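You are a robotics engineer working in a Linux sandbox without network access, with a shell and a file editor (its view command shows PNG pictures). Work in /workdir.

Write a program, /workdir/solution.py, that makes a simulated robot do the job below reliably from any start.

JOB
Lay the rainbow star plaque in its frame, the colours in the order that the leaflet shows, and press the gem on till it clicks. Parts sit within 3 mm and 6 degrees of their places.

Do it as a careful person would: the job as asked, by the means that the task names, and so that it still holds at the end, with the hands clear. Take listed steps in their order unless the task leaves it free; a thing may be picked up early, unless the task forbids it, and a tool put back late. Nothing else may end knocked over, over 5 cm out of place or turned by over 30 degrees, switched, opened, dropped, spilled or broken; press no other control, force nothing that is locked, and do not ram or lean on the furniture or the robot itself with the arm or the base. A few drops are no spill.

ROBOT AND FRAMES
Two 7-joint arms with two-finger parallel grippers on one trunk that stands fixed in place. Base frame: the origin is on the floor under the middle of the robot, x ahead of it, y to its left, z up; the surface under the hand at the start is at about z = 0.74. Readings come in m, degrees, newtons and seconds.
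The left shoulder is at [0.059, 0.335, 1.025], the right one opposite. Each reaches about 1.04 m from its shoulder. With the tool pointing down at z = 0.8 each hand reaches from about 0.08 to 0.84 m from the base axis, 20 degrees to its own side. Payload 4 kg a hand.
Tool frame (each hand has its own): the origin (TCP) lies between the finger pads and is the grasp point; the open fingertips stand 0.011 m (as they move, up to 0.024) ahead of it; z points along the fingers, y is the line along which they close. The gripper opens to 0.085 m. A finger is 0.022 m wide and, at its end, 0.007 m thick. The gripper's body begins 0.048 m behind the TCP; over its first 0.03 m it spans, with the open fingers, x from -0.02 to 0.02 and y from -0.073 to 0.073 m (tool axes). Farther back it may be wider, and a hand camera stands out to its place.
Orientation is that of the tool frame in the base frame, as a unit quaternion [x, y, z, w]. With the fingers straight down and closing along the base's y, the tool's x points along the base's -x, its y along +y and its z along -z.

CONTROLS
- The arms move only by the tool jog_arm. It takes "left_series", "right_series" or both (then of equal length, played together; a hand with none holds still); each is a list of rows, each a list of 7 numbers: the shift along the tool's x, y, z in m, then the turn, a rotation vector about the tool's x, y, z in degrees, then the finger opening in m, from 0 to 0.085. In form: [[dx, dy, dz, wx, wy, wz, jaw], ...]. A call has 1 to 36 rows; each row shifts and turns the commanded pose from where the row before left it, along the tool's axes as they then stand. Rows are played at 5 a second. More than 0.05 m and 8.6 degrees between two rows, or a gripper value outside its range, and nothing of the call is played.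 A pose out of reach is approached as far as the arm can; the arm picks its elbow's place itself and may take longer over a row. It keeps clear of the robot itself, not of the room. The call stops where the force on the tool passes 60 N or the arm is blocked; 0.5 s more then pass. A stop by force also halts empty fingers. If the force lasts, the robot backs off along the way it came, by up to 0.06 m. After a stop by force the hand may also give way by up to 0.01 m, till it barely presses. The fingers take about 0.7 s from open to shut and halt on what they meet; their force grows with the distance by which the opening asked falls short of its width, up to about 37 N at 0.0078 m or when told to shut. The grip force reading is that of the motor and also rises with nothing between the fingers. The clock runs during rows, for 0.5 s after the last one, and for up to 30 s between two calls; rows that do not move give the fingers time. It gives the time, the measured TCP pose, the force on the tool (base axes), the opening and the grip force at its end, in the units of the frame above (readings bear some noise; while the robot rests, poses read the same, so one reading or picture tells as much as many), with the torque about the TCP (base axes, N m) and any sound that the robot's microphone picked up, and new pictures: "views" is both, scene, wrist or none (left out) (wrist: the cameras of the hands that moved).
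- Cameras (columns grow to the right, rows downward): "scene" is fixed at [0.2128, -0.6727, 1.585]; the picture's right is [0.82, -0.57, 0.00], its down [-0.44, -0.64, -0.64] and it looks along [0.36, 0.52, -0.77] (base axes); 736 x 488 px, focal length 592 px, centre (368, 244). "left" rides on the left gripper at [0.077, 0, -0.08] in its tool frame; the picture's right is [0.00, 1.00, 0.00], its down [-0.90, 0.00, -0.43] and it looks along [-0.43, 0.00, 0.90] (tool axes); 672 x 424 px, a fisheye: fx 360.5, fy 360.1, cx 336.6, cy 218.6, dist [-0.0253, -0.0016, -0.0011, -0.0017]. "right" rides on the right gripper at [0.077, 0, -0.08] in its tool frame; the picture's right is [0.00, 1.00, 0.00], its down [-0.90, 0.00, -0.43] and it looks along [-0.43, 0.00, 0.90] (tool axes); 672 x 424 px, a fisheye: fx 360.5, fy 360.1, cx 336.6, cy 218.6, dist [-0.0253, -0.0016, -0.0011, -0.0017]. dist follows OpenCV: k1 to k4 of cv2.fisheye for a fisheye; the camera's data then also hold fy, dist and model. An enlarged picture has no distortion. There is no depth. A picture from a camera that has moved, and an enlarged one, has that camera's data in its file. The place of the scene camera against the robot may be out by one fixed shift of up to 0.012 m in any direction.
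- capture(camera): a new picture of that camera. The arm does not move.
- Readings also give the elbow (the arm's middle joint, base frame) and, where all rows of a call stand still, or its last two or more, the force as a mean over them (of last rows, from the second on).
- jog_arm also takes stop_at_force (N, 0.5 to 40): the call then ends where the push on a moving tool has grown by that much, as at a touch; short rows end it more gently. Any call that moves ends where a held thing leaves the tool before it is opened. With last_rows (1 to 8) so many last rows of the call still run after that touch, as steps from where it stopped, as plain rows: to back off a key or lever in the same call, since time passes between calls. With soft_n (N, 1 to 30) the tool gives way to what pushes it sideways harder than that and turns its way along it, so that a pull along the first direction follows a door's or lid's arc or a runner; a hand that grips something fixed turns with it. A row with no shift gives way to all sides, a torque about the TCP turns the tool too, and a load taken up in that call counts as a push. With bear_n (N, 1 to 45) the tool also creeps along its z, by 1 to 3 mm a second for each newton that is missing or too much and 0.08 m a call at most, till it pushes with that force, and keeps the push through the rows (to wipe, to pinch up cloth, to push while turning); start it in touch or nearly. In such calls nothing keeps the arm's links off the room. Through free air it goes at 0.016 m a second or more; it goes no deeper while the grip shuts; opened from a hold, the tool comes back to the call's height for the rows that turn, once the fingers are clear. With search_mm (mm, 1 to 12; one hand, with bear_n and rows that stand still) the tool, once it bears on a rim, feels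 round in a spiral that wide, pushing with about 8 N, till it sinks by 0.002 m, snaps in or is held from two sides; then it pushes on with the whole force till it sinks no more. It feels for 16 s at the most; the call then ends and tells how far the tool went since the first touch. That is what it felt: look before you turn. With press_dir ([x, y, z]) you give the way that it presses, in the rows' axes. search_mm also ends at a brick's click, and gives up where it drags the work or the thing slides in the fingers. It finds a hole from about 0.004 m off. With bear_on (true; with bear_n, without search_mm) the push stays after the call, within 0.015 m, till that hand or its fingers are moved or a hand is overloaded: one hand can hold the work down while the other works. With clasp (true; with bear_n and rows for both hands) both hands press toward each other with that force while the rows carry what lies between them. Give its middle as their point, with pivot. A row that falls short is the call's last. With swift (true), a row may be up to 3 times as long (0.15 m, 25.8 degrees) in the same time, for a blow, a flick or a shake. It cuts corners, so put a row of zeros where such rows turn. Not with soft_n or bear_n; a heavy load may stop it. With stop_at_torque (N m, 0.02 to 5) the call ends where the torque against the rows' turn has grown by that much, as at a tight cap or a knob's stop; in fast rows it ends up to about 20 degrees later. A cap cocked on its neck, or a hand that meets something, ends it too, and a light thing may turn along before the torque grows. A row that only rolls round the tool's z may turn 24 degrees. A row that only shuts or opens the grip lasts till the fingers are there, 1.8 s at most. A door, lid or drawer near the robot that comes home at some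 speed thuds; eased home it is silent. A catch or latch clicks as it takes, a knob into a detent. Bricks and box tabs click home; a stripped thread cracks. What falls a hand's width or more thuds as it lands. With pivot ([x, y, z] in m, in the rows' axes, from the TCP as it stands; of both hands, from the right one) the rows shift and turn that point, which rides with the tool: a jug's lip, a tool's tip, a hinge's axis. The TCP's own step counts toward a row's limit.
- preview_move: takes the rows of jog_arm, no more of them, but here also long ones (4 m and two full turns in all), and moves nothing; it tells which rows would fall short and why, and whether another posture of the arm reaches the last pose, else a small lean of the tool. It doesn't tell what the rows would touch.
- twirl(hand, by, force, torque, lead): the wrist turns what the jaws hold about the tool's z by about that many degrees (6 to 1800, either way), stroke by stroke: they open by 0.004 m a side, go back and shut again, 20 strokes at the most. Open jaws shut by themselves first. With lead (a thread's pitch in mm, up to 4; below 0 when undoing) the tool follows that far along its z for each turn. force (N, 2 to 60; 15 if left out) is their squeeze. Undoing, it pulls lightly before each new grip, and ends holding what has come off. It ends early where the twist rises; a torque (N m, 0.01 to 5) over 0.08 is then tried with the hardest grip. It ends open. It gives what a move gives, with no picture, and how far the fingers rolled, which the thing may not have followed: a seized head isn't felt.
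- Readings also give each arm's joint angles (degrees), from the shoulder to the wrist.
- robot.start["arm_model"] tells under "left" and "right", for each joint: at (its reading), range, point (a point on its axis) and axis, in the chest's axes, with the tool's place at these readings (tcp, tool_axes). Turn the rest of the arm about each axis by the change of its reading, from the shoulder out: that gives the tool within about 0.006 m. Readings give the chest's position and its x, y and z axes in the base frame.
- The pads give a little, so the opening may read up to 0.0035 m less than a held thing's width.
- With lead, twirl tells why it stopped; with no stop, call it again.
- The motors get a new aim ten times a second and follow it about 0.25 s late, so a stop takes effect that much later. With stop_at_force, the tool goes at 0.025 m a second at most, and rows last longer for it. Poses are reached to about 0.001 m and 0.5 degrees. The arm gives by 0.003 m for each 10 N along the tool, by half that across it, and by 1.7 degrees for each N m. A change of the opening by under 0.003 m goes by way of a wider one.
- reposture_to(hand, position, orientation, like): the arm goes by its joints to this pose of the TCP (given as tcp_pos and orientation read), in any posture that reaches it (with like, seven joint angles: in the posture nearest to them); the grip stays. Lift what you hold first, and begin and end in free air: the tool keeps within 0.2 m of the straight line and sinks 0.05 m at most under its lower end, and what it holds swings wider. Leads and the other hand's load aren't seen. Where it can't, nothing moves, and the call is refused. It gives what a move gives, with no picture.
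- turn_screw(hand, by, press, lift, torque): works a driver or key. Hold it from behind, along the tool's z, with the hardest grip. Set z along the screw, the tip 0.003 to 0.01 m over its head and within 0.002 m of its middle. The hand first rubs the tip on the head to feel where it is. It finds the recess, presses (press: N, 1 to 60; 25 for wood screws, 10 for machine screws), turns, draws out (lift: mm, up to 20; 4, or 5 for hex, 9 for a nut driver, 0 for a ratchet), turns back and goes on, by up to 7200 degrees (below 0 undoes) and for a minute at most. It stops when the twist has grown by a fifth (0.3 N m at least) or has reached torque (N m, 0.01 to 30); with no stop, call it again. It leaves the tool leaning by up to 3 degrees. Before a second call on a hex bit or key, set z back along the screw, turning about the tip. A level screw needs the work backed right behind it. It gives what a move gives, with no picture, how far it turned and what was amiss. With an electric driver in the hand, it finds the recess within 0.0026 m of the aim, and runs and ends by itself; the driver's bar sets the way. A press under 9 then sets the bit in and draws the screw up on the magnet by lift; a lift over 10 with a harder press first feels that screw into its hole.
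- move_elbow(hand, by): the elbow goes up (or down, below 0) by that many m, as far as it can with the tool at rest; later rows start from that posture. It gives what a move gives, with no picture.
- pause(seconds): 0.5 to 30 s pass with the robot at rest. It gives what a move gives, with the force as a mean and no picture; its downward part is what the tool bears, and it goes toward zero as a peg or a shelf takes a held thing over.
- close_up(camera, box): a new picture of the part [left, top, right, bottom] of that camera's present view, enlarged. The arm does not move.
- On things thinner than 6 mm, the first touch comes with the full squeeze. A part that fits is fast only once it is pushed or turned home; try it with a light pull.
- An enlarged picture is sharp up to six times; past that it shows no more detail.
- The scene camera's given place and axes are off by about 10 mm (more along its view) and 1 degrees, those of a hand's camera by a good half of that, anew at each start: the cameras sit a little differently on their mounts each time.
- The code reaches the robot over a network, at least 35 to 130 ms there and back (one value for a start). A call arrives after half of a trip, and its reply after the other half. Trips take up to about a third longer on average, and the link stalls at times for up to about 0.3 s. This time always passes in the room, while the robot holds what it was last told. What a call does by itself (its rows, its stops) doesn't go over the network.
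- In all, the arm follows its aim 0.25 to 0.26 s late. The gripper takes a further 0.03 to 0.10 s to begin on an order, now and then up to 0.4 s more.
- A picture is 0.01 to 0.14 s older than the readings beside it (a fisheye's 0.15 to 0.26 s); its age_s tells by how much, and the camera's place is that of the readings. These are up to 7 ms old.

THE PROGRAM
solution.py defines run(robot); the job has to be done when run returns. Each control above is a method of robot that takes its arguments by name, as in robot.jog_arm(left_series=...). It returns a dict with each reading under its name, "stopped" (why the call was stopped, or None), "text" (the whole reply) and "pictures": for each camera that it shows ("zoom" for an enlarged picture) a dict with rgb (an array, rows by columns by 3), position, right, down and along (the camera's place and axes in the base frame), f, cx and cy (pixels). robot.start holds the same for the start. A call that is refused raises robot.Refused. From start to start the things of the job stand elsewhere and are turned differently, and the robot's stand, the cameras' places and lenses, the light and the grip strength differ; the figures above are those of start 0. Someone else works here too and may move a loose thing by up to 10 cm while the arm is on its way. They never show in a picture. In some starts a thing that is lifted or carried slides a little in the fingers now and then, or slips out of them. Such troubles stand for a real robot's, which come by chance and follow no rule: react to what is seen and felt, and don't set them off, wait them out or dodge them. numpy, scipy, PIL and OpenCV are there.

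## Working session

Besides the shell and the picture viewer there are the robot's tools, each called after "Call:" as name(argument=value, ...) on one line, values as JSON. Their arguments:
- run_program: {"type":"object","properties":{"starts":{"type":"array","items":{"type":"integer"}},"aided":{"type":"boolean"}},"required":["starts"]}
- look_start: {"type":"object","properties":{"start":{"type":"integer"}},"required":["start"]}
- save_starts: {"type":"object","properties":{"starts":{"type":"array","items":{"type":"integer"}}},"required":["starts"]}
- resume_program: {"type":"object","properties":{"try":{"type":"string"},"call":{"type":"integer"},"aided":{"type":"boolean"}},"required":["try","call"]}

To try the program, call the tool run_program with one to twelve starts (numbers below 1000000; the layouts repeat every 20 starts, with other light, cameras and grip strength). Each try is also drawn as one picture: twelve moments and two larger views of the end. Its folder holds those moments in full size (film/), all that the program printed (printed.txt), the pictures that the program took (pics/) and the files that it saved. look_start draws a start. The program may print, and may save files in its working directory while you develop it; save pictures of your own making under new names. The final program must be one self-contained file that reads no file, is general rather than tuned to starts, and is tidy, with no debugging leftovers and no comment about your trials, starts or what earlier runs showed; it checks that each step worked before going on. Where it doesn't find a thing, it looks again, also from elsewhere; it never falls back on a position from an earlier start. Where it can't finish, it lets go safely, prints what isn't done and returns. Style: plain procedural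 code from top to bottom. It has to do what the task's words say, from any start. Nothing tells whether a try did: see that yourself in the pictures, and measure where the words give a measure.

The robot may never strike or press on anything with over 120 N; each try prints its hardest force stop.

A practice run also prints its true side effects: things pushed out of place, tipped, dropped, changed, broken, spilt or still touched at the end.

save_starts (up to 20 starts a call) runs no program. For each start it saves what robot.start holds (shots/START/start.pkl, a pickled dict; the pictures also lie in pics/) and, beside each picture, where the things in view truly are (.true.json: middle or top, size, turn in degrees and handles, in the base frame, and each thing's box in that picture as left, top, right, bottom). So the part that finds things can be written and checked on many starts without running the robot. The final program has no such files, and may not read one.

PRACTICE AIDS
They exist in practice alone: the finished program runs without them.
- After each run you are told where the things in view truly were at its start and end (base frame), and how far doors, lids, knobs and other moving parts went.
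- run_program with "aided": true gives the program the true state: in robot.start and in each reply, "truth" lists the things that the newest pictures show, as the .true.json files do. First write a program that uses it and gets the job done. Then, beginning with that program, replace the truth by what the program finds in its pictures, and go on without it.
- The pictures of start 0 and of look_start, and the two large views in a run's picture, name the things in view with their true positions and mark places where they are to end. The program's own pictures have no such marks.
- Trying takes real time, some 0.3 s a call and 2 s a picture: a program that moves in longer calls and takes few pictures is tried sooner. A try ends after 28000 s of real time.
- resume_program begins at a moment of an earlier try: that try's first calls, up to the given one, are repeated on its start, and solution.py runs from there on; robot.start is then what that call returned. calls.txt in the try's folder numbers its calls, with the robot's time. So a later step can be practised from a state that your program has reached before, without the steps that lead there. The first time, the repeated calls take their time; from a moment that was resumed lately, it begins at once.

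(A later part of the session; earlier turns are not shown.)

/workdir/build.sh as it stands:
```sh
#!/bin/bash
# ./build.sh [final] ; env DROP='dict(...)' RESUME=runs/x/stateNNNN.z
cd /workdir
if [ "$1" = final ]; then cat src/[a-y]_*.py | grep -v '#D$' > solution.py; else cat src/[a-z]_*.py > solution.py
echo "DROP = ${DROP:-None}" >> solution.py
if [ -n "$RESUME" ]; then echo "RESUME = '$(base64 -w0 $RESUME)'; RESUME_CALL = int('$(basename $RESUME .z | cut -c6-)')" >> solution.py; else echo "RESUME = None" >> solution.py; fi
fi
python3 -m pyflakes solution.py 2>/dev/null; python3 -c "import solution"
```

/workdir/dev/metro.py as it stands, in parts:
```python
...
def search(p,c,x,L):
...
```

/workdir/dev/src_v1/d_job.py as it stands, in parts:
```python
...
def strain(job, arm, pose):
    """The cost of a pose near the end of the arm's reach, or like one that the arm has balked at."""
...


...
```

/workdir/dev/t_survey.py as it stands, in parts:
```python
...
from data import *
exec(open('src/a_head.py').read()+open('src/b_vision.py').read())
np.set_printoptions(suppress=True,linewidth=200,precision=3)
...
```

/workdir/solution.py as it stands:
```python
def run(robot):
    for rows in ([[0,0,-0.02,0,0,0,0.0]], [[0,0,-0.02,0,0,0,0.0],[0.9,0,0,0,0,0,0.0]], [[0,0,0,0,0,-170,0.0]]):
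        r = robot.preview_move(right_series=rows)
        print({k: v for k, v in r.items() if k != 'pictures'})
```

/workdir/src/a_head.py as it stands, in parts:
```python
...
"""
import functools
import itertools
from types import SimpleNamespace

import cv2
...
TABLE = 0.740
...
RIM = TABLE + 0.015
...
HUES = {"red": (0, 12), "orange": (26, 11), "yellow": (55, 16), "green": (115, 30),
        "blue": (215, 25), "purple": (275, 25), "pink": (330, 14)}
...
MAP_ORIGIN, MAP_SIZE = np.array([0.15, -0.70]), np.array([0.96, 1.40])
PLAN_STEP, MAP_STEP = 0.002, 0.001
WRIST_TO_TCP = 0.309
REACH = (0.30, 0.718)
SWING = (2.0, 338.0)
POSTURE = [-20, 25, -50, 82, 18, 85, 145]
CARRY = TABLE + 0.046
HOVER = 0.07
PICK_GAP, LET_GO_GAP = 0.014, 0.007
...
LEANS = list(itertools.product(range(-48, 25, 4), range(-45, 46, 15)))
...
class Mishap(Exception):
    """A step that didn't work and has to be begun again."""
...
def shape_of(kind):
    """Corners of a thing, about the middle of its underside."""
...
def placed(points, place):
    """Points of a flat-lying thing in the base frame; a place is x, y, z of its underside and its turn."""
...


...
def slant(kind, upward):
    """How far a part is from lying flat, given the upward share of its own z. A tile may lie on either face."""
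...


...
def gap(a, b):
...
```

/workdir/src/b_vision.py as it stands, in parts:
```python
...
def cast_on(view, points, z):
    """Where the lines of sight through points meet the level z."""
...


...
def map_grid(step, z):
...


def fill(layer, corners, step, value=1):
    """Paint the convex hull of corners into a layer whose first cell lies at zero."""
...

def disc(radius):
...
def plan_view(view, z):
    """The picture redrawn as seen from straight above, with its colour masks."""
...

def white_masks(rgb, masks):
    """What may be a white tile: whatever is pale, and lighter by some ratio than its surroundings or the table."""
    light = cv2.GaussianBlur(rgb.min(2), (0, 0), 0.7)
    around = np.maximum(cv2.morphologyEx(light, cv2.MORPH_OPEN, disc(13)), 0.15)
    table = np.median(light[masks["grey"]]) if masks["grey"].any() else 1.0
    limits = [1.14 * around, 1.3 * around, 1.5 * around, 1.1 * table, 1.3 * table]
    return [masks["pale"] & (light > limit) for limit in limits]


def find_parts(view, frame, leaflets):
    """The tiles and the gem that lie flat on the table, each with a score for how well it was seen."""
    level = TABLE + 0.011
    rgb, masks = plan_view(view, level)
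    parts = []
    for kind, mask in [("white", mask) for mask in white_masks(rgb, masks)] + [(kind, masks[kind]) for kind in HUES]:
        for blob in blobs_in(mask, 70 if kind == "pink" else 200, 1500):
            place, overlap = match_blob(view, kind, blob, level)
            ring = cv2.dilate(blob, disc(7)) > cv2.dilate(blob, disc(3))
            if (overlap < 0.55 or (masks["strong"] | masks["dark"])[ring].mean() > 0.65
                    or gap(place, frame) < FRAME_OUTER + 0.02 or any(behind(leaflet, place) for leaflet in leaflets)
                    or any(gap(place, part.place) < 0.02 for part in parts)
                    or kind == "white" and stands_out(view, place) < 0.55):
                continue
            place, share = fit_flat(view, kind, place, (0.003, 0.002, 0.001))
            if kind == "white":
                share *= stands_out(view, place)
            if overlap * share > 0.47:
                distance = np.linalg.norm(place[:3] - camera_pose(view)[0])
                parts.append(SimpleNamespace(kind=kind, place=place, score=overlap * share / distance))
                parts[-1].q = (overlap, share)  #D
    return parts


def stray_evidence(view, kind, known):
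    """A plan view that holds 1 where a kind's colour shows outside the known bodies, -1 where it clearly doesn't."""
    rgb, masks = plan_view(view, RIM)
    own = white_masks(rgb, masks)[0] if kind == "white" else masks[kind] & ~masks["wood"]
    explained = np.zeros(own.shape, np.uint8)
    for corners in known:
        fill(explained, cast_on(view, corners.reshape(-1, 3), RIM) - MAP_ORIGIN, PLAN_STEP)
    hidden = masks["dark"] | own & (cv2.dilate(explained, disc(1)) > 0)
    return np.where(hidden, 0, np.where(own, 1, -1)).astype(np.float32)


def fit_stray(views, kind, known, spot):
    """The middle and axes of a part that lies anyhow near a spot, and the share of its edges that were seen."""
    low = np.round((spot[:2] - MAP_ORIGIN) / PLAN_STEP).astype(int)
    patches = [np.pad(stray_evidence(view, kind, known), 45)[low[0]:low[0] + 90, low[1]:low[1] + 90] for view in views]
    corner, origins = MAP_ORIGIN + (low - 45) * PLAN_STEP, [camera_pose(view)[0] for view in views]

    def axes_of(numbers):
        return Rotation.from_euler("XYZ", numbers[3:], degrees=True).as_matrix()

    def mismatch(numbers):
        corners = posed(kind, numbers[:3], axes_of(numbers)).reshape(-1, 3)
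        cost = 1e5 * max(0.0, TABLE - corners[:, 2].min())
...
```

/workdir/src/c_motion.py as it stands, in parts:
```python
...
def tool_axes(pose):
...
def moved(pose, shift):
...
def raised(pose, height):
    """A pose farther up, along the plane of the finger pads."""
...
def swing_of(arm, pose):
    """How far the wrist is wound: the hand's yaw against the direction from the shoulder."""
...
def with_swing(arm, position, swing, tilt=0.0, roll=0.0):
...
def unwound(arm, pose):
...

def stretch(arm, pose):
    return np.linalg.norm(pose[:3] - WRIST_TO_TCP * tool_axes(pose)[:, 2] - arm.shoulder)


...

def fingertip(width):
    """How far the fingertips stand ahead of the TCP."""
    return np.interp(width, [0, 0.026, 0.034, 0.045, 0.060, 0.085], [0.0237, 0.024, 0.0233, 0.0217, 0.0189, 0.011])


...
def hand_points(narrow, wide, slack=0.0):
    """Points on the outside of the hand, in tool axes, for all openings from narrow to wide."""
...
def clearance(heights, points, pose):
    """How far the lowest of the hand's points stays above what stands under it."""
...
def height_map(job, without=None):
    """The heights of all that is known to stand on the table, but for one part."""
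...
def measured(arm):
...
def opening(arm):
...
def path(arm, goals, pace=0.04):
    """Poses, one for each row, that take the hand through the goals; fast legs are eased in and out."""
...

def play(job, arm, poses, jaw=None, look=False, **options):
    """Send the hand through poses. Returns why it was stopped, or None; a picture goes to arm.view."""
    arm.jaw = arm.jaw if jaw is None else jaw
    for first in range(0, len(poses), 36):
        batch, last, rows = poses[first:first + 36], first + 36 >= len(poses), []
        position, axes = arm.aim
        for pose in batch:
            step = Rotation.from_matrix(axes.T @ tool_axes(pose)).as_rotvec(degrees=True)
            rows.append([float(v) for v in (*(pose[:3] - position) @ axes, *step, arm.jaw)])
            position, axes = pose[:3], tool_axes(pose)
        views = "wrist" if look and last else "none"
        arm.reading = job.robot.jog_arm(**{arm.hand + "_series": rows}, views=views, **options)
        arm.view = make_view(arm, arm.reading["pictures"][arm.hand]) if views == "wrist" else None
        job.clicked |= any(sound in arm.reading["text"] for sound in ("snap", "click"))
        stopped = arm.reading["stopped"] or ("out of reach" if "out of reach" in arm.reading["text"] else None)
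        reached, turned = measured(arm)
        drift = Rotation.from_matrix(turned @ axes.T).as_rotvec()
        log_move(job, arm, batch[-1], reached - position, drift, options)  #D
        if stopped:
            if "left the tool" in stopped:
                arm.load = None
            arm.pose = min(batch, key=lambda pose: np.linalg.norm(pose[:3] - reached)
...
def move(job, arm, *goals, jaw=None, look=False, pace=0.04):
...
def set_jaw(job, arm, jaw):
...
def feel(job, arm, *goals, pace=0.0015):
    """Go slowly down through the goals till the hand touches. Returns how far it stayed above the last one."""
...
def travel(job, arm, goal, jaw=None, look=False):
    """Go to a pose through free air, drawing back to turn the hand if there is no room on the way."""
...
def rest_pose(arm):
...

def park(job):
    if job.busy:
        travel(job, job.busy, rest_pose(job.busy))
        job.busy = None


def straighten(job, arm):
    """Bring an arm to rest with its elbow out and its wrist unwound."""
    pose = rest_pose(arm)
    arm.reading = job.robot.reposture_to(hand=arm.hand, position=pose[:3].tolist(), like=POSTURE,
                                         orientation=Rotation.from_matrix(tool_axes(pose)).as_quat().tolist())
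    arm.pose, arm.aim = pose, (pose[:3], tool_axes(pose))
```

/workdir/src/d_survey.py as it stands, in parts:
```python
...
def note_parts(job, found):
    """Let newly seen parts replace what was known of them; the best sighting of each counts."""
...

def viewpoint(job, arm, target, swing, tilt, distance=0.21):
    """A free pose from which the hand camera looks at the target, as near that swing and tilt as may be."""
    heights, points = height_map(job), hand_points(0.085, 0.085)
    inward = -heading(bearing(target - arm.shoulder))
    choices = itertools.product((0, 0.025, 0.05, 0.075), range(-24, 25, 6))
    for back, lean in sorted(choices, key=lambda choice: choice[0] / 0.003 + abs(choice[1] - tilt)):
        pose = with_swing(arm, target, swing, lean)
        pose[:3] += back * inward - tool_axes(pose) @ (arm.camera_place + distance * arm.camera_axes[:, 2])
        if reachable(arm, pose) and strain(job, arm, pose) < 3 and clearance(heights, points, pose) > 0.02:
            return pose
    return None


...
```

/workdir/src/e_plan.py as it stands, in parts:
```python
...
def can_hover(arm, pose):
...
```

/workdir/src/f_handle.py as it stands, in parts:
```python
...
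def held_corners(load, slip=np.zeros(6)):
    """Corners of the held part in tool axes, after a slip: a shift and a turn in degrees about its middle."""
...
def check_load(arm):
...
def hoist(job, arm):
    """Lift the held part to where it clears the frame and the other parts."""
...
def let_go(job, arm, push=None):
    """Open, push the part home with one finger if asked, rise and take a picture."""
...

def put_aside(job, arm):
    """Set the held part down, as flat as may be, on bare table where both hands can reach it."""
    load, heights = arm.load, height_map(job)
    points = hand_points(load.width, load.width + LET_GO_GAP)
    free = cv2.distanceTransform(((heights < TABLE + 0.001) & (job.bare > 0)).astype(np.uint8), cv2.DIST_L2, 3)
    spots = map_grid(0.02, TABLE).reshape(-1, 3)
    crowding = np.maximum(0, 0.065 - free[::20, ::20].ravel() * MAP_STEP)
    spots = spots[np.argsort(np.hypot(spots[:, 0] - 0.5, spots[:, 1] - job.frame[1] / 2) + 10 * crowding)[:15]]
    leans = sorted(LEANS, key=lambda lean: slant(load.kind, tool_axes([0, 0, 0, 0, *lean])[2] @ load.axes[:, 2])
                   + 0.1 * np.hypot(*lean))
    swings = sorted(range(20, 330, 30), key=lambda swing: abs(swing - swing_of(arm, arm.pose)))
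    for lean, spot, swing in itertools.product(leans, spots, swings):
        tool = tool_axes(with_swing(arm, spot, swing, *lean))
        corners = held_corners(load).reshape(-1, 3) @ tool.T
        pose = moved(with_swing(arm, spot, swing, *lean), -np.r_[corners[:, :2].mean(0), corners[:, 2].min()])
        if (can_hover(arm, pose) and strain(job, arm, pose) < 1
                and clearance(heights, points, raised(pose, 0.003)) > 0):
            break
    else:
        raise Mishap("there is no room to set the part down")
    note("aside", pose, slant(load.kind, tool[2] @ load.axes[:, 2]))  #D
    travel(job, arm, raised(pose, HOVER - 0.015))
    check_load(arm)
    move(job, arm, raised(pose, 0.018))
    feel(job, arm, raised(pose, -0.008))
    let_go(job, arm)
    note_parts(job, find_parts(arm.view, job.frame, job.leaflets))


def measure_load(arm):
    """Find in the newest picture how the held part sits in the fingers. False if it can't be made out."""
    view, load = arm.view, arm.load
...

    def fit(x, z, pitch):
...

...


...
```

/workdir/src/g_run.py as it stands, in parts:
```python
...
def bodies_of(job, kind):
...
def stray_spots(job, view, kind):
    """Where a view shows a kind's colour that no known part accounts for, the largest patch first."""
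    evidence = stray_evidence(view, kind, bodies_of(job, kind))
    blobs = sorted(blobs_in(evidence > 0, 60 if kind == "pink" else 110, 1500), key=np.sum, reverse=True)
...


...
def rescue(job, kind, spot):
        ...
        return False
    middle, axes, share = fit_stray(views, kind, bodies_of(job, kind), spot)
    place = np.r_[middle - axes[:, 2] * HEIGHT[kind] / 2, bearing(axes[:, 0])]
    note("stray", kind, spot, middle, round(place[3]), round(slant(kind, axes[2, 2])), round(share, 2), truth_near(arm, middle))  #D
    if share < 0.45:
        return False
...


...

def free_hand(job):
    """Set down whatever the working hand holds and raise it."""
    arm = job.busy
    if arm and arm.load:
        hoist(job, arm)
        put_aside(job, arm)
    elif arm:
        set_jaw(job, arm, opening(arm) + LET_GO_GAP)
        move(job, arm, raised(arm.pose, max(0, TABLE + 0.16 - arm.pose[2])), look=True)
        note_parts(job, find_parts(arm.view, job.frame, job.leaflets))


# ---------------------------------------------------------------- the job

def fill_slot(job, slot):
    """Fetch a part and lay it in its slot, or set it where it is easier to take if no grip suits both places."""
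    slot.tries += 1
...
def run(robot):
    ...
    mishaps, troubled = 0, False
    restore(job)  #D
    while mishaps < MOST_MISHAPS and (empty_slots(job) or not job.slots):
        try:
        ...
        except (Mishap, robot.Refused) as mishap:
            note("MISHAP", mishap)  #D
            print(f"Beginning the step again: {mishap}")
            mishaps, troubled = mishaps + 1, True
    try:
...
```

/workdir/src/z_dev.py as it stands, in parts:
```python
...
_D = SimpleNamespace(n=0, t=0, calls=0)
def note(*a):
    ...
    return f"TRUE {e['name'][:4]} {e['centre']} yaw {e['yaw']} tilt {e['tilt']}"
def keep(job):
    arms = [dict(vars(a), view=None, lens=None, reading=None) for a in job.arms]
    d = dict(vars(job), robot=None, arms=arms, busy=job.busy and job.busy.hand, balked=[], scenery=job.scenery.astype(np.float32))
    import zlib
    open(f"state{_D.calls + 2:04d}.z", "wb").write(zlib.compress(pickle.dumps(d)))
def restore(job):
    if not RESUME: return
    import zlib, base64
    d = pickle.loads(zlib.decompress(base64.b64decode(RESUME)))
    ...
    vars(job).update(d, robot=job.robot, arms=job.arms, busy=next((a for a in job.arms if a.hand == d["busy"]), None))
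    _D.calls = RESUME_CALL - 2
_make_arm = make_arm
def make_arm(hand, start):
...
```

```bash
cd /workdir && python3 - <<'E'
p='src/b_vision.py'; s=open(p).read()
a=s.index("def white_masks"); b=s.index("def find_parts")
s=s[:a]+'''def lightness(rgb, masks):
    """How light each cell of a plan view is, and how light the bare table is round it."""
    light = cv2.GaussianBlur(rgb.min(2), (0, 0), 0.7)
    usual = np.median(light[masks["grey"]]) if masks["grey"].any() else 1.0
    table = np.where(masks["pale"] & (light > 0.6 * usual), light, usual)
    return light, cv2.medianBlur((table.clip(0, 1) * 255).astype(np.uint8), 51) / 255


'''+s[b:]
s=s.replace('''    parts = []
    for kind, mask in [("white", mask) for mask in white_masks(rgb, masks)] + [(kind, masks[kind]) for kind in HUES]:
''','''    light, table = lightness(rgb, masks)
    darkest = np.maximum(cv2.morphologyEx(light, cv2.MORPH_OPEN, disc(13)), 0.15)
    limits = (1.14 * darkest, 1.3 * darkest, 1.5 * darkest, 1.12 * table, 1.3 * table)
    layers = [("white", masks["pale"] & (light > limit)) for limit in limits] + [(kind, masks[kind]) for kind in HUES]
    parts = []
    for kind, mask in layers:
''')
a=s.index("def stray_evidence"); b=s.index("def fit_stray")
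s=s[:a]+'''def covered_by(view, bodies):
    """The cells of a plan view at the rim's level in which the camera sees one of the bodies."""
    layer = np.zeros(np.round(MAP_SIZE / PLAN_STEP).astype(int), np.uint8)
    for corners in bodies:
        fill(layer, cast_on(view, corners.reshape(-1, 3), RIM) - MAP_ORIGIN, PLAN_STEP)
    return layer


def stray_evidence(view, kind, known, frame):
    """A plan view that is positive where a kind's colour shows outside the known bodies, negative where it doesn't."""
    rgb, masks = plan_view(view, RIM)
    if kind == "white":
        light, table = lightness(rgb, masks)
        on_frame = cv2.erode(covered_by(view, [placed(shape_of("frame"), frame)]), disc(1)) > 0
        own = masks["pale"] & (light > np.where(on_frame, 0.55, 1.12) * table)
        against = np.where(masks["pale"], -0.4, -1)
    else:
        own, against = masks[kind] & ~masks["wood"], -1
    hidden = masks["dark"] | own & (cv2.dilate(covered_by(view, known), disc(1)) > 0)
    return np.where(hidden, 0, np.where(own, 1, against)).astype(np.float32)


'''+s[b:]
s=s.replace('''def fit_stray(views, kind, known, spot):''','''def fit_stray(views, evidence, kind, spot):''')
s=s.replace('''[np.pad(stray_evidence(view, kind, known), 45)[low[0]:low[0] + 90, low[1]:low[1] + 90] for view in views]''','''[np.pad(layer, 45)[low[0]:low[0] + 90, low[1]:low[1] + 90].copy() for layer in evidence]''')
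open(p,'w').write(s)

p='src/g_run.py'; s=open(p).read()
s=s.replace("stray_evidence(view, kind, bodies_of(job, kind))","stray_evidence(view, kind, bodies_of(job, kind), job.frame)")
s=s.replace('''    middle, axes, share = fit_stray(views, kind, bodies_of(job, kind), spot)
''','''    evidence = [stray_evidence(view, kind, bodies_of(job, kind), job.frame) for view in views]
    middle, axes, share = fit_stray(views, evidence, kind, spot)
''').replace("if share < 0.45:","if share < 0.5:")
a=s.index("def free_hand"); b=s.index("# ---------------------------------------------------------------- the job")
s=s[:a]+'''def free_hand(job):
    """Set down whatever the working hand holds, look at the spot, and take the hand away."""
    arm = job.busy
    if arm and arm.load:
        hoist(job, arm)
        park(job)
        put_aside(job, arm)
    elif arm:
        set_jaw(job, arm, opening(arm) + LET_GO_GAP)
        above = raised(arm.pose, max(0, TABLE + 0.16 - arm.pose[2]))
        play(job, arm, path(arm, [above]) + [above] * 2, look=True)
        note_parts(job, find_parts(arm.view, job.frame, job.leaflets))
        park(job)


'''+s[b:]
s=s.replace('''    if arm and arm.load:
        hoist(job, arm)
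        park(job)
''','''    if arm and arm.load:
        with contextlib.suppress(Mishap):
            hoist(job, arm)
        park(job)
        check_load(arm)
''')
s=s.replace("    restore(job)  #D\n","    troubled = restore(job)  #D\n")
s=s.replace('''            note("MISHAP", mishap)  #D
''','''            note("MISHAP", mishap)  #D
            keep(job, True)  #D
''')
s=s.replace("    arm = job.busy\n    if arm and arm.load:","    arm = next((arm for arm in job.arms if arm.load), job.busy)\n    if arm and arm.load:")
open(p,'w').write(s)

p='src/a_head.py'; s=open(p).read()
s=s.replace("import functools\n","import contextlib\nimport functools\n").replace("REACH = (0.30, 0.718)\n","REACH = (0.30, 0.718)\nTRUNK_ROOM = 0.29\n")
open(p,'w').write(s)

p='src/c_motion.py'; s=open(p).read()
a=s.index("def stretch"); b=s.index("def fingertip")
s=s[:a]+'''def wrist_of(pose):
    return pose[:3] - WRIST_TO_TCP * tool_axes(pose)[:, 2]


def stretch(arm, pose):
    return np.linalg.norm(wrist_of(pose) - arm.shoulder)


def reachable(arm, pose, slack=0):
    return (SWING[0] - 4 * slack <= swing_of(arm, pose) <= SWING[1] + 4 * slack
            and REACH[0] <= stretch(arm, pose) <= REACH[1] + 0.008 * slack and gap(wrist_of(pose), (0, 0)) > TRUNK_ROOM)


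'''+s[b:]
a=s.index("def play("); b=s.index("        arm.view = make_view")
s=s[:a]+'''def series(arm, poses):
    """The argument of jog_arm that takes the hand through poses."""
    rows, (position, axes) = [], arm.aim
    for pose in poses:
        step = Rotation.from_matrix(axes.T @ tool_axes(pose)).as_rotvec(degrees=True)
        rows.append([float(v) for v in (*(pose[:3] - position) @ axes, *step, arm.jaw)])
        position, axes = pose[:3], tool_axes(pose)
    return {arm.hand + "_series": rows}


def can_follow(job, arm, *goals):
    """Ask the robot whether the arm, in its present posture, can take the hand through the goals."""
    poses = path(arm, goals)
    return "fall short" not in job.robot.preview_move(**series(arm, poses[::-3][::-1]))["text"]


def play(job, arm, poses, jaw=None, look=False, **options):
    """Send the hand through poses. Returns why it was stopped, or None; a picture goes to arm.view."""
    arm.jaw = arm.jaw if jaw is None else jaw
    for first in range(0, len(poses), 36):
        batch, last = poses[first:first + 36], first + 36 >= len(poses)
        position, axes = batch[-1][:3], tool_axes(batch[-1])
        views = "wrist" if look and last else "none"
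        arm.reading = job.robot.jog_arm(**series(arm, batch), views=views, **options)
'''+s[b:]
s=s.replace('''        job.clicked |= any(sound in arm.reading["text"] for sound in ("snap", "click"))''','''        job.clicked |= bool(re.search("heard.*(snap|click)", arm.reading["text"]))''')
a=s.index("def park(")
s=s[:a]+'''def straighten(job, arm):
    """Bring an arm to rest with its elbow out and its wrist unwound."""
    pose = rest_pose(arm)
    arm.reading = job.robot.reposture_to(hand=arm.hand, position=pose[:3].tolist(), like=POSTURE,
                                         orientation=Rotation.from_matrix(tool_axes(pose)).as_quat().tolist())
    arm.pose, arm.aim = pose, (pose[:3], tool_axes(pose))
    _D.calls += 1; note("straighten", arm.reading[arm.hand + "_joint angles"], (measured(arm)[0] - pose[:3]) * 1000)  #D


def park(job):
    """Take the working arm out of the way, and undo what its posture has drifted."""
    if job.busy:
        with contextlib.suppress(Mishap):
            travel(job, job.busy, rest_pose(job.busy))
        straighten(job, job.busy)
        job.busy = None
'''
s=s.replace('''    return "fall short" not in''','''    _D.calls += 1  #D
    return "fall short" not in''')
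open(p,'w').write(s)
p='src/a_head.py'; s=open(p).read()
s=s.replace("import itertools\n","import itertools\nimport re\n"); open(p,'w').write(s)

p='src/d_survey.py'; s=open(p).read()
s=s.replace("def viewpoint(job, arm, target, swing, tilt, distance=0.21):","def viewpoint(job, arm, target, swing, tilt):")
s=s.replace("(arm.camera_place + distance * arm.camera_axes[:, 2])","(arm.camera_place + arm.camera_axes @ [0, -0.02, 0.22])")
open(p,'w').write(s)

p='src/f_handle.py'; s=open(p).read()
a=s.index("def put_aside"); b=s.index("def measure_load")
s=s[:a]+'''def plan_rest(job, arm):
    """A pose that sets the held part down, as flat as may be, on bare table where both hands can reach it."""
    load, heights = arm.load, height_map(job)
    points = hand_points(load.width, load.width + LET_GO_GAP)
    free = cv2.distanceTransform(((heights < TABLE + 0.001) & (job.bare > 0)).astype(np.uint8), cv2.DIST_L2, 3)
    spots = map_grid(0.02, TABLE).reshape(-1, 3)
    crowding = np.maximum(0, 0.065 - free[::20, ::20].ravel() * MAP_STEP)
    spots = spots[np.argsort(np.hypot(spots[:, 0] - 0.5, spots[:, 1] - job.frame[1] / 2) + 10 * crowding)[:40]]
    leans = sorted(LEANS, key=lambda lean: slant(load.kind, tool_axes([0, 0, 0, 0, *lean])[2] @ load.axes[:, 2])
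                   + 0.1 * np.hypot(*lean))
    swings = sorted(range(20, 330, 30), key=lambda swing: abs(swing - swing_of(arm, arm.pose)))
    for lean, swing in itertools.product(leans, swings):
        for spot in spots:
            pose = with_swing(arm, spot, swing, *lean)
            corners = held_corners(load).reshape(-1, 3) @ tool_axes(pose).T
            pose = moved(pose, -np.r_[corners[:, :2].mean(0), corners[:, 2].min()])
            if can_hover(arm, pose) and strain(job, arm, pose) < 1 and clearance(heights, points, pose) > -0.003:
                if can_follow(job, arm, raised(pose, HOVER), pose):
                    return pose
                break
    raise Mishap("there is no room to set the part down")


def put_aside(job, arm):
    """Set the held part down on the table, see where it lies, and take the hand away."""
    pose = plan_rest(job, arm)
    note("aside", pose, slant(arm.load.kind, tool_axes(pose)[2] @ arm.load.axes[:, 2]))  #D
    travel(job, arm, raised(pose, HOVER))
    check_load(arm)
    move(job, arm, raised(pose, 0.018))
    feel(job, arm, raised(pose, -0.008))
    let_go(job, arm)
    note_parts(job, find_parts(arm.view, job.frame, job.leaflets))
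    park(job)


'''+s[b:]
open(p,'w').write(s)

p='src/z_dev.py'; s=open(p).read()
s=s.replace("def keep(job):","def keep(job, troubled=False):").replace("robot=None, arms=arms,","troubled=troubled, robot=None, arms=arms,").replace("_D.calls + 2:04d","_D.calls:04d").replace("_D.calls = RESUME_CALL - 2","_D.calls = RESUME_CALL\n    return d['troubled']").replace("if not RESUME: return\n","if not RESUME: return False\n")
open(p,'w').write(s)
E
./build.sh; cd dev; cat > t_sw.py <<'E'
from h import *
import re,glob
S.note=lambda *a:None
def job_of(v):
    return NS(frame=v['frame'],slots=[NS(**s) for s in v['slots']],parts=[],leaflets=v['leaflets'])
ims=[]
for d in sorted(glob.glob('/workdir/runs/013_*')):
    L=open(d+'/log.txt').read(); last=None; ns=[]
    for l in L.split('\n'):
        m=re.search(r'VIEW(\d+)',l)
        if m: last=int(m.group(1))
        if '] tidy' in l and last not in ns: ns.append(last)
    for n in ns[:16]:
        view,v=load(d[9:],n); job=job_of(v)
        sp=[s for s in S.stray_spots(job,view,'white') if S.gap(s,job.frame)<.125]
        tr=[t for t in v['truth'] if 'low' in t['name']]
        print(d[-2:],n,[(s[:2].round(3).tolist(),round(min(S.gap(s,t['centre']) for t in tr),3)) for s in sp])
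E
python3 t_sw.py; cd ..; python3 dev/t_survey.py 2>&1 | cut -c1-200
```

```text
13 20 []
13 29 []
13 44 []
13 52 []
13 67 [([0.509, -0.05], 0.001)]
13 79 []
13 85 []
13 93 []
13 115 []
13 123 []
13 138 []
13 149 []
13 160 []
13 181 []
13 190 []
13 204 []
16 17 []
16 32 []
16 48 [([0.626, -0.042], 0.003)]
21 n 13 worst [(0.82, 'pi'), (0.89, 'wh'), (0.89, 'wh')] FALSE []  missed [] 12.5
25 n 13 worst [(0.76, 'wh'), (0.8, 'wh'), (0.83, 'pi')] FALSE []  missed [] 14.5
27 n 13 worst [(0.87, 'wh'), (0.89, 'pi'), (0.89, 'wh')] FALSE []  missed [] 14.2
28 n 13 worst [(0.79, 'wh'), (0.82, 'wh'), (0.83, 'wh')] FALSE []  missed [] 14.5
29 n 13 worst [(0.83, 'pi'), (0.86, 'wh'), (0.88, 'wh')] FALSE []  missed [] 14.6
32 n 13 worst [(0.79, 'pi'), (0.79, 'wh'), (0.9, 'gr')] FALSE []  missed [] 18.2
34 n 13 worst [(0.83, 'pi'), (0.84, 'gr'), (0.86, 'wh')] FALSE []  missed [] 19.3
35 n 13 worst [(0.76, 'pi'), (0.83, 'wh'), (0.9, 'gr')] FALSE []  missed [] 20.1
38 n 13 worst [(0.74, 'wh'), (0.77, 'pi'), (0.88, 'wh')] FALSE []  missed [] 19.7
39 n 13 worst [(0.82, 'wh'), (0.85, 'wh'), (0.9, 'gr')] FALSE []  missed [] 19.2
```

```bash
cd /workdir && python3 - <<'E'
p='src/g_run.py'; s=open(p).read()
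a=s.index("    if arm and arm.load:"); b=s.index("    elif arm:")
s=s[:a]+'''    if arm and arm.load:
        try:
            hoist(job, arm)
            put_aside(job, arm)
        finally:
            park(job)
'''+s[b:]
s=s.replace('''            print(f"Beginning the step again: {mishap}")\n''','')
open(p,'w').write(s)
E
DROP='dict(p=0.8,radius=0.095,lean=25,seed=1)' ./build.sh
```

```text
(no output)
```

Call:
run_program(starts=[16,17], aided=true)

```text
start 16: the program ran to its end; ended at 2166 s after 504 calls; force stops 0; side effects: none; picture: runs/015_start16/film.png
truly, at the start (base frame, m): plaque frame middle [0.606, -0.059, 0.759], turned -90.0 degrees; low diamond tile middle [0.514, 0.084, 0.746], turned -35.0 degrees; tall diamond tile middle [0.609, 0.253, 0.75], turned 176.0 degrees; low diamond tile middle [0.4, 0.078, 0.746], turned 100.0 degrees; tall diamond tile middle [0.732, -0.389, 0.75], turned -79.0 degrees; low diamond tile middle [0.554, 0.183, 0.746], turned -10.0 degrees; tall diamond tile middle [0.47, 0.183, 0.75], turned 64.0 degrees; low diamond tile middle [0.446, -0.156, 0.746], turned -108.0 degrees; tall diamond tile middle [0.649, -0.249, 0.75], turned -110.0 degrees; low diamond tile middle [0.48, -0.249, 0.746], turned -108.0 degrees; tall diamond tile middle [0.669, 0.164, 0.75], turned 23.0 degrees; low diamond tile middle [0.559, -0.322, 0.746], turned 92.0 degrees; tall diamond tile middle [0.336, -0.271, 0.75], turned 41.0 degrees; centre gem middle [0.556, -0.246, 0.748], turned 77.0 degrees; faceted bead middle [0.509, 0.324, 0.76], turned -90.0 degrees; large bead middle [0.559, 0.324, 0.763], turned -90.0 degrees
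truly, at the end (base frame, m): plaque frame middle [0.622, -0.04, 0.759], turned -91.0 degrees; low diamond tile middle [0.663, -0.016, 0.756], turned -61.0 degrees; tall diamond tile middle [0.609, 0.253, 0.75], turned 176.0 degrees; low diamond tile middle [0.449, -0.021, 0.746], turned -161.0 degrees; tall diamond tile middle [0.732, -0.389, 0.75], turned -79.0 degrees; low diamond tile middle [0.554, 0.183, 0.746], turned -10.0 degrees; tall diamond tile middle [0.47, 0.183, 0.75], turned 64.0 degrees; low diamond tile middle [0.665, -0.076, 0.756], turned -121.0 degrees; tall diamond tile middle [0.649, -0.249, 0.75], turned -110.0 degrees; low diamond tile middle [0.48, -0.249, 0.746], turned -108.0 degrees; tall diamond tile middle [0.669, 0.164, 0.75], turned 23.0 degrees; low diamond tile middle [0.559, -0.322, 0.746], turned 92.0 degrees; tall diamond tile middle [0.336, -0.271, 0.75], turned 41.0 degrees; centre gem middle [0.556, -0.246, 0.748], turned 77.0 degrees; round bead middle [0.509, 0.376, 0.76], turned -90.0 degrees; faceted bead middle [0.509, 0.324, 0.76], turned -90.0 degrees
Not done: still missing from the frame are white tile, white tile, white tile, white tile, white tile, red tile, orange tile, yellow tile, green tile, blue tile, purple tile, gem.

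start 17: the program ran to its end; ended at 2298 s after 651 calls; force stops 0; side effects: none; picture: runs/015_start17/film.png
truly, at the start (base frame, m): plaque frame middle [0.664, 0.02, 0.759], turned -90.0 degrees; low diamond tile middle [0.728, 0.181, 0.746], turned 165.0 degrees; tall diamond tile middle [0.569, 0.221, 0.75], turned -87.0 degrees; low diamond tile middle [0.432, 0.219, 0.746], turned 26.0 degrees; tall diamond tile middle [0.751, -0.189, 0.75], turned -90.0 degrees; low diamond tile middle [0.389, 0.017, 0.746], turned 134.0 degrees; tall diamond tile middle [0.567, 0.306, 0.75], turned -33.0 degrees; low diamond tile middle [0.512, -0.07, 0.746], turned -136.0 degrees; tall diamond tile middle [0.775, -0.329, 0.75], turned -76.0 degrees; low diamond tile middle [0.678, -0.247, 0.746], turned 168.0 degrees; tall diamond tile middle [0.789, 0.263, 0.75], turned -106.0 degrees; low diamond tile middle [0.428, -0.201, 0.746], turned -96.0 degrees; tall diamond tile middle [0.525, 0.014, 0.75], turned -170.0 degrees; centre gem middle [0.588, -0.128, 0.748], turned -141.0 degrees; letter k block middle [0.634, -0.355, 0.753], turned -90.0 degrees; thumb nut middle [0.534, -0.415, 0.745], turned -90.0 degrees
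truly, at the end (base frame, m): plaque frame middle [0.664, 0.022, 0.759], turned -92.0 degrees; low diamond tile middle [0.717, 0.051, 0.756], turned -62.0 degrees; tall diamond tile middle [0.7, 0.022, 0.76], turned -2.0 degrees; low diamond tile middle [0.612, 0.054, 0.756], turned 58.0 degrees; tall diamond tile middle [0.681, -0.009, 0.76], turned -62.0 degrees; low diamond tile middle [0.611, -0.006, 0.756], turned 118.0 degrees; tall diamond tile middle [0.645, -0.008, 0.76], turned -122.0 degrees; low diamond tile middle [0.715, -0.009, 0.756], turned 58.0 degrees; tall diamond tile middle [0.628, 0.023, 0.76], turned -2.0 degrees; low diamond tile middle [0.662, -0.038, 0.756], turned 178.0 degrees; tall diamond tile middle [0.646, 0.054, 0.76], turned -62.0 degrees; low diamond tile middle [0.665, 0.083, 0.756], turned -2.0 degrees; tall diamond tile middle [0.682, 0.052, 0.76], turned -122.0 degrees; centre gem middle [0.587, -0.128, 0.748], turned -140.0 degrees; thumb nut middle [0.534, -0.415, 0.745], turned -90.0 degrees; letter a block middle [0.604, -0.42, 0.753], turned -93.0 degrees
Not done: still missing from the frame are white tile, gem.
```

```bash
cd /workdir && python3 dev/sumlog.py runs/015_* | cut -c1-700 | head -60
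```

```text
runs/015_start16 [504 2164] s wh (0.5,-0.2,0°,1.0) 
 !![43] PROVOKED white; T0 wh30(-0.5,0.4,0°,0.52) T1 STRAY white [ 0.65 -0.028 0.769] -96 1 0.77 TRUE low [0.65, -0.028, 0.769] yaw -96.0 tilt 0 lift(w0.034 t0 r-1 c0.15) aside(t0 r0 s0) T1 STRAY white [ 0.659 -0.027 0.756] -60 5 0.71 TRUE low [0.66, -0.027, 0.756] yaw -60.0 tilt 0 wh (-0.1,0.6,0°,1.0) 
 !![90] PROVOKED white; T1 STRAY white [ 0.56 -0.079 0.761] 58 24 0.52 TRUE low [0.562, -0.078, 0.759] yaw 54.0 tilt 6 lift(w0.061 t0 r5 c2.5) 
 !![103] the fingers didn't close on the part; T2 STRAY white [ 0.584 -0.049 0.758] 63 22 0.53 TRUE low [0.586, -0.046, 0.756] yaw 61.0 tilt 0 
 !![112] the fingers can't get at the stray white part; T2 STRAY white [ 0.584 -0.048 0.759] 64 25 0.54 TRUE low [0.586, -0.046, 0.756] yaw 61.0 tilt 0 
 !![121] the fingers can't get at the stray white part; T2 STRAY white [ 0.584 -0.049 0.757] 64 25 0.55 TRUE low [0.586, -0.046, 0.756] yaw 61.0 tilt 0 
 !![130] the fingers can't get at the stray white part; T2 STRAY white [ 0.584 -0.048 0.758] 64 25 0.56 TRUE low [0.586, -0.046, 0.756] yaw 61.0 tilt 0 
 !![139] the fingers can't get at the stray white part; T2 STRAY white [ 0.584 -0.048 0.758] 63 23 0.48 TRUE low [0.586, -0.046, 0.756] yaw 61.0 tilt 0 STRAY white [ 0.564 -0.11 0.76 ] -31 74 0.45 TRUE low [0.586, -0.046, 0.756] yaw 61.0 tilt 0 wh30(1.0,-1.0,-1°,0.42) wh-30(-0.4,-0.0,3°,0.31) T4 STRAY white [ 0.673 -0.071 0.756] 59 3 0.68 TRUE low [0.673, -0.071, 0.756] yaw -121.0 tilt 0 lift(w0.034 t0 r-2 c1.68) aside(t-4 r0 s2) T3 STRAY white [ 0.585 -0.048 0.758] 57 24 0.54 TRUE low [0.586, -0.046, 0.756] yaw 61.0 tilt 0 
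 !![172] the fingers can't get at the stray white part; T3 STRAY white [ 0.674 -0.011 0.756] -61 4 0.67 TRUE low [0.674, -0.011, 0.756] yaw -61.0 tilt 0 lift(w0.034 t0 r-2 c1.62) aside(t-4 r0 s1) T2 STRAY white [ 0.56 -0.11 0.759] -35 86 0.31 TRUE low [0.586, -0.046, 0.756] yaw 61.0 tilt 0 STRAY white [ 0.584 -0.048 0.758] 57 25 0.52 TRUE low [0.586, -0.046, 0.756] yaw 61.0 tilt 0 
 !![203] the fingers can't get at the stray white part; T2 STRAY white [ 0.561 -0.108 0.758] -33 74 0.5 TRUE low [0.586, -0.046, 0.756] yaw 61.0 tilt 0 STRAY white [ 0.584 -0.048 0.759] 64 26 0.56 TRUE low [0.586, -0.046, 0.756] yaw 61.0 tilt 0 
 !![214] the fingers can't get at the stray white part; T2 STRAY white [ 0.561 -0.107 0.758] -33 75 0.43 TRUE low [0.586, -0.046, 0.756] yaw 61.0 tilt 0 STRAY white [ 0.584 -0.048 0.758] 64 26 0.53 TRUE low [0.586, -0.046, 0.756] yaw 61.0 tilt 0 
 !![225] the fingers can't get at the stray white part; T2 STRAY white [ 0.584 -0.049 0.758] 64 25 0.6 TRUE low [0.586, -0.046, 0.756] yaw 61.0 tilt 0 
 !![233] the fingers can't get at the stray white part; T2 STRAY white [ 0.58 -0.05 0.762] 51 79 0.29 TRUE low [0.586, -0.046, 0.756] yaw 61.0 tilt 0 STRAY white [ 0.585 -0.049 0.757] 57 25 0.53 TRUE low [0.586, -0.046, 0.756] yaw 61.0 tilt 0 
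 !![246] the fingers can't get at the stray white part; T2 STRAY white [ 0.578 -0.051 0.763] 49 28 0.37 TRUE low [0.586, -0.046, 0.756] yaw 61.0 tilt 0 STRAY white [ 0.584 -0.048 0.758] 64 24 0.53 TRUE low [0.586, -0.046, 0.756] yaw 61.0 tilt 0 
 !![257] the fingers can't get at the stray white part; T2 STRAY white [ 0.58 -0.051 0.761] 53 80 0.29 TRUE low [0.586, -0.046, 0.756] yaw 61.0 tilt 0 STRAY white [ 0.585 -0.048 0.758] 58 23 0.56 TRUE low [0.586, -0.046, 0.756] yaw 61.0 tilt 0 
 !![268] the fingers can't get at the stray white part; T2 STRAY white [ 0.579 -0.05 0.762] 51 77 0.34 TRUE low [0.586, -0.046, 0.756] yaw 61.0 tilt 0 STRAY white [ 0.584 -0.048 0.758] 64 25 0.58 TRUE low [0.586, -0.046, 0.756] yaw 61.0 tilt 0 
 !![279] the fingers can't get at the stray white part; T2 STRAY white [ 0.578 -0.051 0.763] 50 33 0.32 TRUE low [0.586, -0.046, 0.756] yaw 61.0 tilt 0 STRAY white [ 0.585 -0.049 0.758] 58 25 0.53 TRUE low [0.586, -0.046, 0.756] yaw 61.0 tilt 0 
 !![290] the fingers can't get at the stray white part; T2 STRAY white [ 0.58 -0.051 0.762] 53 34 0.33 TRUE low [0.586, -0.046, 0.756] yaw 61.0 tilt 0 STRAY white [ 0.585 -0.046 0.756] 60 1 0.79 TRUE low [0.586, -0.046, 0.756] yaw 61.0 tilt 0 lift(w0.034 t6 r1 c1.73) aside(t4 r0 s1) T1 STRAY white [ 0.532 -0.064 0.758] -91 90 0.26 TRUE low [0.45, -0.019, 0.746] yaw -101.0 tilt 0 wh (-0.1,1.2,1°,1.0) wh (0.8,0.5,0°,0.79) whX5 whX5 
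 !![358] the white tile doesn't go in; aside(t0 r0 s0) T1 STRAY white [ 0.537 -0.076 0.759] -79 66 0.33 TRUE low [0.449, -0.021, 0.746] yaw -161.0 tilt 0 wh-30(0.2,0.1,-0°,0.6) T2 STRAY white [ 0.553 -0.103 0.757] -32 89 0.33 TRUE low [0.665, -0.076, 0.756] yaw -121.0 tilt 0 STRAY white [ 0.664 -0.078 0.758] 62 21 0.55 TRUE low [0.665, -0.076, 0.756] yaw -121.0 tilt 0 
 !![378] the fingers can't get at the stray white part; T2 STRAY white [ 0.535 -0.062 0.76 ] -88 73 0.42 TRUE low [0.449, -0.021, 0.746] yaw -161.0 tilt 0 STRAY white [ 0.664 -0.078 0.759] 55 26 0.57 TRUE low [0.665, -0.076, 0.756] yaw -121.0 tilt 0 
 !![390] the fingers can't get at the stray white part; T2 STRAY white [ 0.551 -0.1 0.754] -34 81 0.44 TRUE low [0.665, -0.076, 0.756] yaw -121.0 tilt 0 STRAY white [ 0.663 -0.077 0.758] 62 22 0.56 TRUE low [0.665, -0.076, 0.756] yaw -121.0 tilt 0 
 !![401] the fingers can't get at the stray white part; T2 STRAY white [ 0.534 -0.064 0.756] -88 63 0.37 TRUE low [0.449, -0.021, 0.746] yaw -161.0 tilt 0 STRAY white [ 0.664 -0.078 0.76 ] 62 25 0.54 TRUE low [0.665, -0.076, 0.756] yaw -121.0 tilt 0 
 !![412] the fingers can't get at the stray white part; T2 STRAY white [ 0.535 -0.064 0.76 ] -86 73 0.42 TRUE low [0.449, -0.021, 0.746] yaw -161.0 tilt 0 STRAY white [ 0.664 -0.078 0.758] 62 23 0.53 TRUE low [0.665, -0.076, 0.756] yaw -121.0 tilt 0 
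 !![423] the fingers can't get at the stray white part; T2 STRAY white [ 0.535 -0.065 0.76 ] -90 73 0.36 TRUE low [0.449, -0.021, 0.746] yaw -161.0 tilt 0 STRAY white [ 0.663 -0.078 0.757] 62 25 0.57 TRUE low [0.665, -0.076, 0.756] yaw -121.0 tilt 0 
 !![434] the fingers can't get at the stray white part; T2 STRAY white [ 0.534 -0.064 0.757] 93 62 0.43 TRUE low [0.449, -0.021, 0.746] yaw -161.0 tilt 0 STRAY white [ 0.663 -0.077 0.758] 62 19 0.52 TRUE low [0.665, -0.076, 0.756] yaw -121.0 tilt 0 
 !![445] the fingers can't get at the stray white part; T2 STRAY white [ 0.553 -0.102 0.757] -33 80 0.38 TRUE low [0.665, -0.076, 0.756] yaw -121.0 tilt 0 STRAY white [ 0.664 -0.078 0.758] 61 17 0.58 TRUE low [0.665, -0.076, 0.756] yaw -121.0 tilt 0 
 !![456] the fingers can't get at the stray white part; T2 STRAY white [ 0.537 -0.076 0.76 ] -77 65 0.33 TRUE low [0.449, -0.021, 0.746] yaw -161.0 tilt 0 STRAY white [ 0.664 -0.078 0.759] 55 28 0.55 TRUE low [0.665, -0.076, 0.756] yaw -121.0 tilt 0 
 !![467] the fingers can't get at the stray white part; T2 STRAY white [ 0.531 -0.061 0.76 ] -86 90 0.28 TRUE low [0.449, -0.021, 0.746] yaw -161.0 tilt 0 STRAY white [ 0.663 -0.078 0.758] 61 22 0.53 TRUE low [0.665, -0.076, 0.756] yaw -121.0 tilt 0 
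 !![478] the fingers can't get at the stray white part; T2 STRAY white [ 0.534 -0.063 0.757] -87 63 0.44 TRUE low [0.449, -0.021, 0.746] yaw -161.0 tilt 0 STRAY white [ 0.664 -0.078 0.759] 63 25 0.59 TRUE low [0.665, -0.076, 0.756] yaw -121.0 tilt 0 
 !![489] the fingers can't get at the stray white part; T2 STRAY white [ 0.535 -0.063 0.76 ] -91 74 0.39 TRUE low [0.449, -0.021, 0.746] yaw -161.0 tilt 0 STRAY white [ 0.664 -0.078 0.758] 61 22 0.52 TRUE low [0.665, -0.076, 0.756] yaw -121.0 tilt 0 
 !![500] the fingers can't get at the stray white part;
Not done: still missing from the frame are white tile, white tile, white tile, white tile, white tile, red tile, orange tile, yellow tile, green tile, blue tile, purple tile, gem.
runs/015_start17 [651 2296] s 
 !![28] PROVOKED white; T1 STRAY white [0.622 0.006 0.756] -34 1 0.69 TRUE low [0.622, 0.006, 0.756] yaw 147.0 tilt 0 lift(w0.034 t0 r-0 c1.0) aside(t0 r0 s1) T0 wh (0.3,-0.1,0°,1.0) 
 !![74] PROVOKED white; T1 STRAY white [ 0.694 -0.01 0.757] 19 2 0.76 TRUE low [0.694, -0.01, 0.756] yaw -161.0 tilt 0 lift(w0.034 t6 r-0 c1.73) aside(t4 r0 s1) T0 wh (-0.2,-0.5,0°,1.0) 
 !![120] PROVOKED white; T1 STRAY white [ 0.653 -0.051 0.761] -71 12 0.72 TRUE low [0.653, -0.051, 0.761] yaw 109.0 tilt 14 lift(w0.034 t0 r3 c0.29) aside(t12 r0 s1) T0 wh (0.0,-0.0,0°,1.0) 
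 !![166] PROVOKED white; T1 STRAY white [0.675 0.049 0.757] 99 25 0.53 TRUE low [0.676, 0.046, 0.756] yaw 102.0 tilt 0 
 !![174] the fingers can't get at the stray white part; T1 STRAY white [0.676 0.048 0.758] -77 16 0.56 TRUE low [0.676, 0.046, 0.756] yaw 102.0 tilt 0 
 !![183] the fingers can't get at the stray white part; T1 STRAY white [0.676 0.046 0.757] -79 1 0.72 TRUE low [0.676, 0.046, 0.756] yaw 102.0 tilt 0 lift(w0.061 t0 r1 c2.4) aside(t0 r0 s1) T0 wh (0.0,0.2,-0°,1.0) 
 !![228] PROVOKED white; T0 wh (0.3,0.2,0°,1.0) 
 !![253] PROVOKED white; T1 STRAY white [ 0.644 -0.005 0.767] -73 36 0.46 TRUE low [0.645, -0.008, 0.764] yaw -68.0 tilt 15 
 !![261] the white part is out of reach; T1 STRAY white [ 0.646 -0.007 0.766] -65 22 0.51 TRUE low [0.645, -0.008, 0.764] yaw -68.0 tilt 15 lift(w0.038 t0 r-3 c1.85) aside(t-20 r0 s2) T0 wh (-0.3,-0.4,0°,1.0) 
 !![306] PROVOKED red; T1 STRAY red [0.678 0.06 0.769] 50 42 0.79 TRUE tall [0.678, 0.06, 0.769] yaw -129.0 tilt 42 lift(w0.061 t6 r-20 c4.26) aside(t-32 r0 s0) T0 re (1.5,0.4,0°,0.98) 
 !![350] PROVOKED orange; T0 wh30(0.6,1.1,2°,0.73) wh-30(-0.1,-2.1,-3°,0.68) or (1.9,-0.1,-0°,1.0) 
 !![379] PROVOKED yellow; T1 STRAY yellow [0.64 0.009 0.767] 77 29 0.81 TRUE tall [0.64, 0.009, 0.767] yaw -102.0 tilt 31 lift(w0.061 t0 r-15 c2.39) aside(t24 r0 s1) T0 wh-30(1.0,-0.0,-0°,0.74) ye (1.3,-0.2,-0°,1.0) 
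 !![423] PROVOKED green; T1 STRAY green [ 0.66 -0.016 0.781] 98 1 0.79 TRUE tall [0.659, -0.016, 0.781] yaw -81.0 tilt 0 lift(w0.034 t-12 r-0 c0.57) aside(t-12 r0 s0) T0 wh-30(1.1,-0.2,-0°,0.73) gr (0.6,0.6,-1°,0.81) 
 !![466] PROVOKED blue; T0 wh30(0.6,1.1,2°,0.74) wh-30(1.1,-0.2,-1°,0.73) wh-210(-0.8,-1.7,-1°,1.0) blX10 bl (1.2,0.2,-0°,1.0) 
 !![495] PROVOKED purple; T0 wh-30(1.1,-0.1,-0°,0.74) wh-270(0.7,-1.0,-2°,0.74) puX12 pu (0.8,0.2,0°,0.81) T0 wh30(0.4,-0.3,0°,0.5) wh-30(0.4,-0.2,-0°,0.71) wh-270(0.2,-0.0,0°,0.74) T1 STRAY white [0.717 0.051 0.759] -62 7 0.61 TRUE low [0.717, 0.051, 0.756] yaw -62.0 tilt 0 
 !![520] the fingers can't get at the stray white part; T1 STRAY white [0.717 0.051 0.758] -62 8 0.61 TRUE low [0.717, 0.051, 0.756] yaw -62.0 tilt 0 
 !![529] the fingers can't get at the stray white part; T1 STRAY white [0.717 0.051 0.758] -62 8 0.64 TRUE low [0.717, 0.051, 0.756] yaw -62.0 tilt 0 
 !![538] the fingers can't get at the stray white part; T1 STRAY white [0.717 0.051 0.759] -62 8 0.64 TRUE low [0.717, 0.051, 0.756] yaw -62.0 tilt 0 
 !![547] the fingers can't get at the stray white part; T1 STRAY white [0.717 0.051 0.759] -62 8 0.62 TRUE low [0.717, 0.051, 0.756] yaw -62.0 tilt 0 
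 !![556] the fingers can't get at the stray white part; T1 STRAY white [0.716 0.052 0.76 ] -59 25 0.53 TRUE low [0.717, 0.051, 0.756] yaw -62.0 tilt 0 
 !![565] the fingers can't get at the stray white part; T1 STRAY white [0.717 0.051 0.759] -62 8 0.62 TRUE low [0.717, 0.051, 0.756] yaw -62.0 tilt 0 
 !![574] the fingers can't get at the stray white part; T1 STRAY white [0.717 0.051 0.759] -63 8 0.61 TRUE low [0.717, 0.051, 0.756] yaw -62.0 tilt 0 
 !![583] the fingers can't get at the stray white part; T1 STRAY white [0.717 0.051 0.758] -62 8 0.59 TRUE low [0.717, 0.051, 0.756] yaw -62.0 tilt 0 
 !![592] the fingers can't get at the stray white part; T1 STRAY white [0.717 0.051 0.759] -62 8 0.52 TRUE low [0.717, 0.051, 0.756] yaw -62.0 tilt 0 
 !![601] the fingers can't get at the stray white part; T1 STRAY white [0.717 0.051 0.759] -62 8 0.63 TRUE low [0.717, 0.051, 0.756] yaw -62.0 tilt 0 
 !![610] the fingers can't get at the stray white part; T1 STRAY white [0.717 0.051 0.759] -62 8 0.56 TRUE low [0.717, 0.051, 0.756] yaw -62.0 tilt 0 
 !![619] the fingers can't get at the stray white part; T1 STRAY white [0.717 0.051 0.759] -61 8 0.55 TRUE low [0.717, 0.051, 0.756] yaw -62.0 tilt 0 
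```

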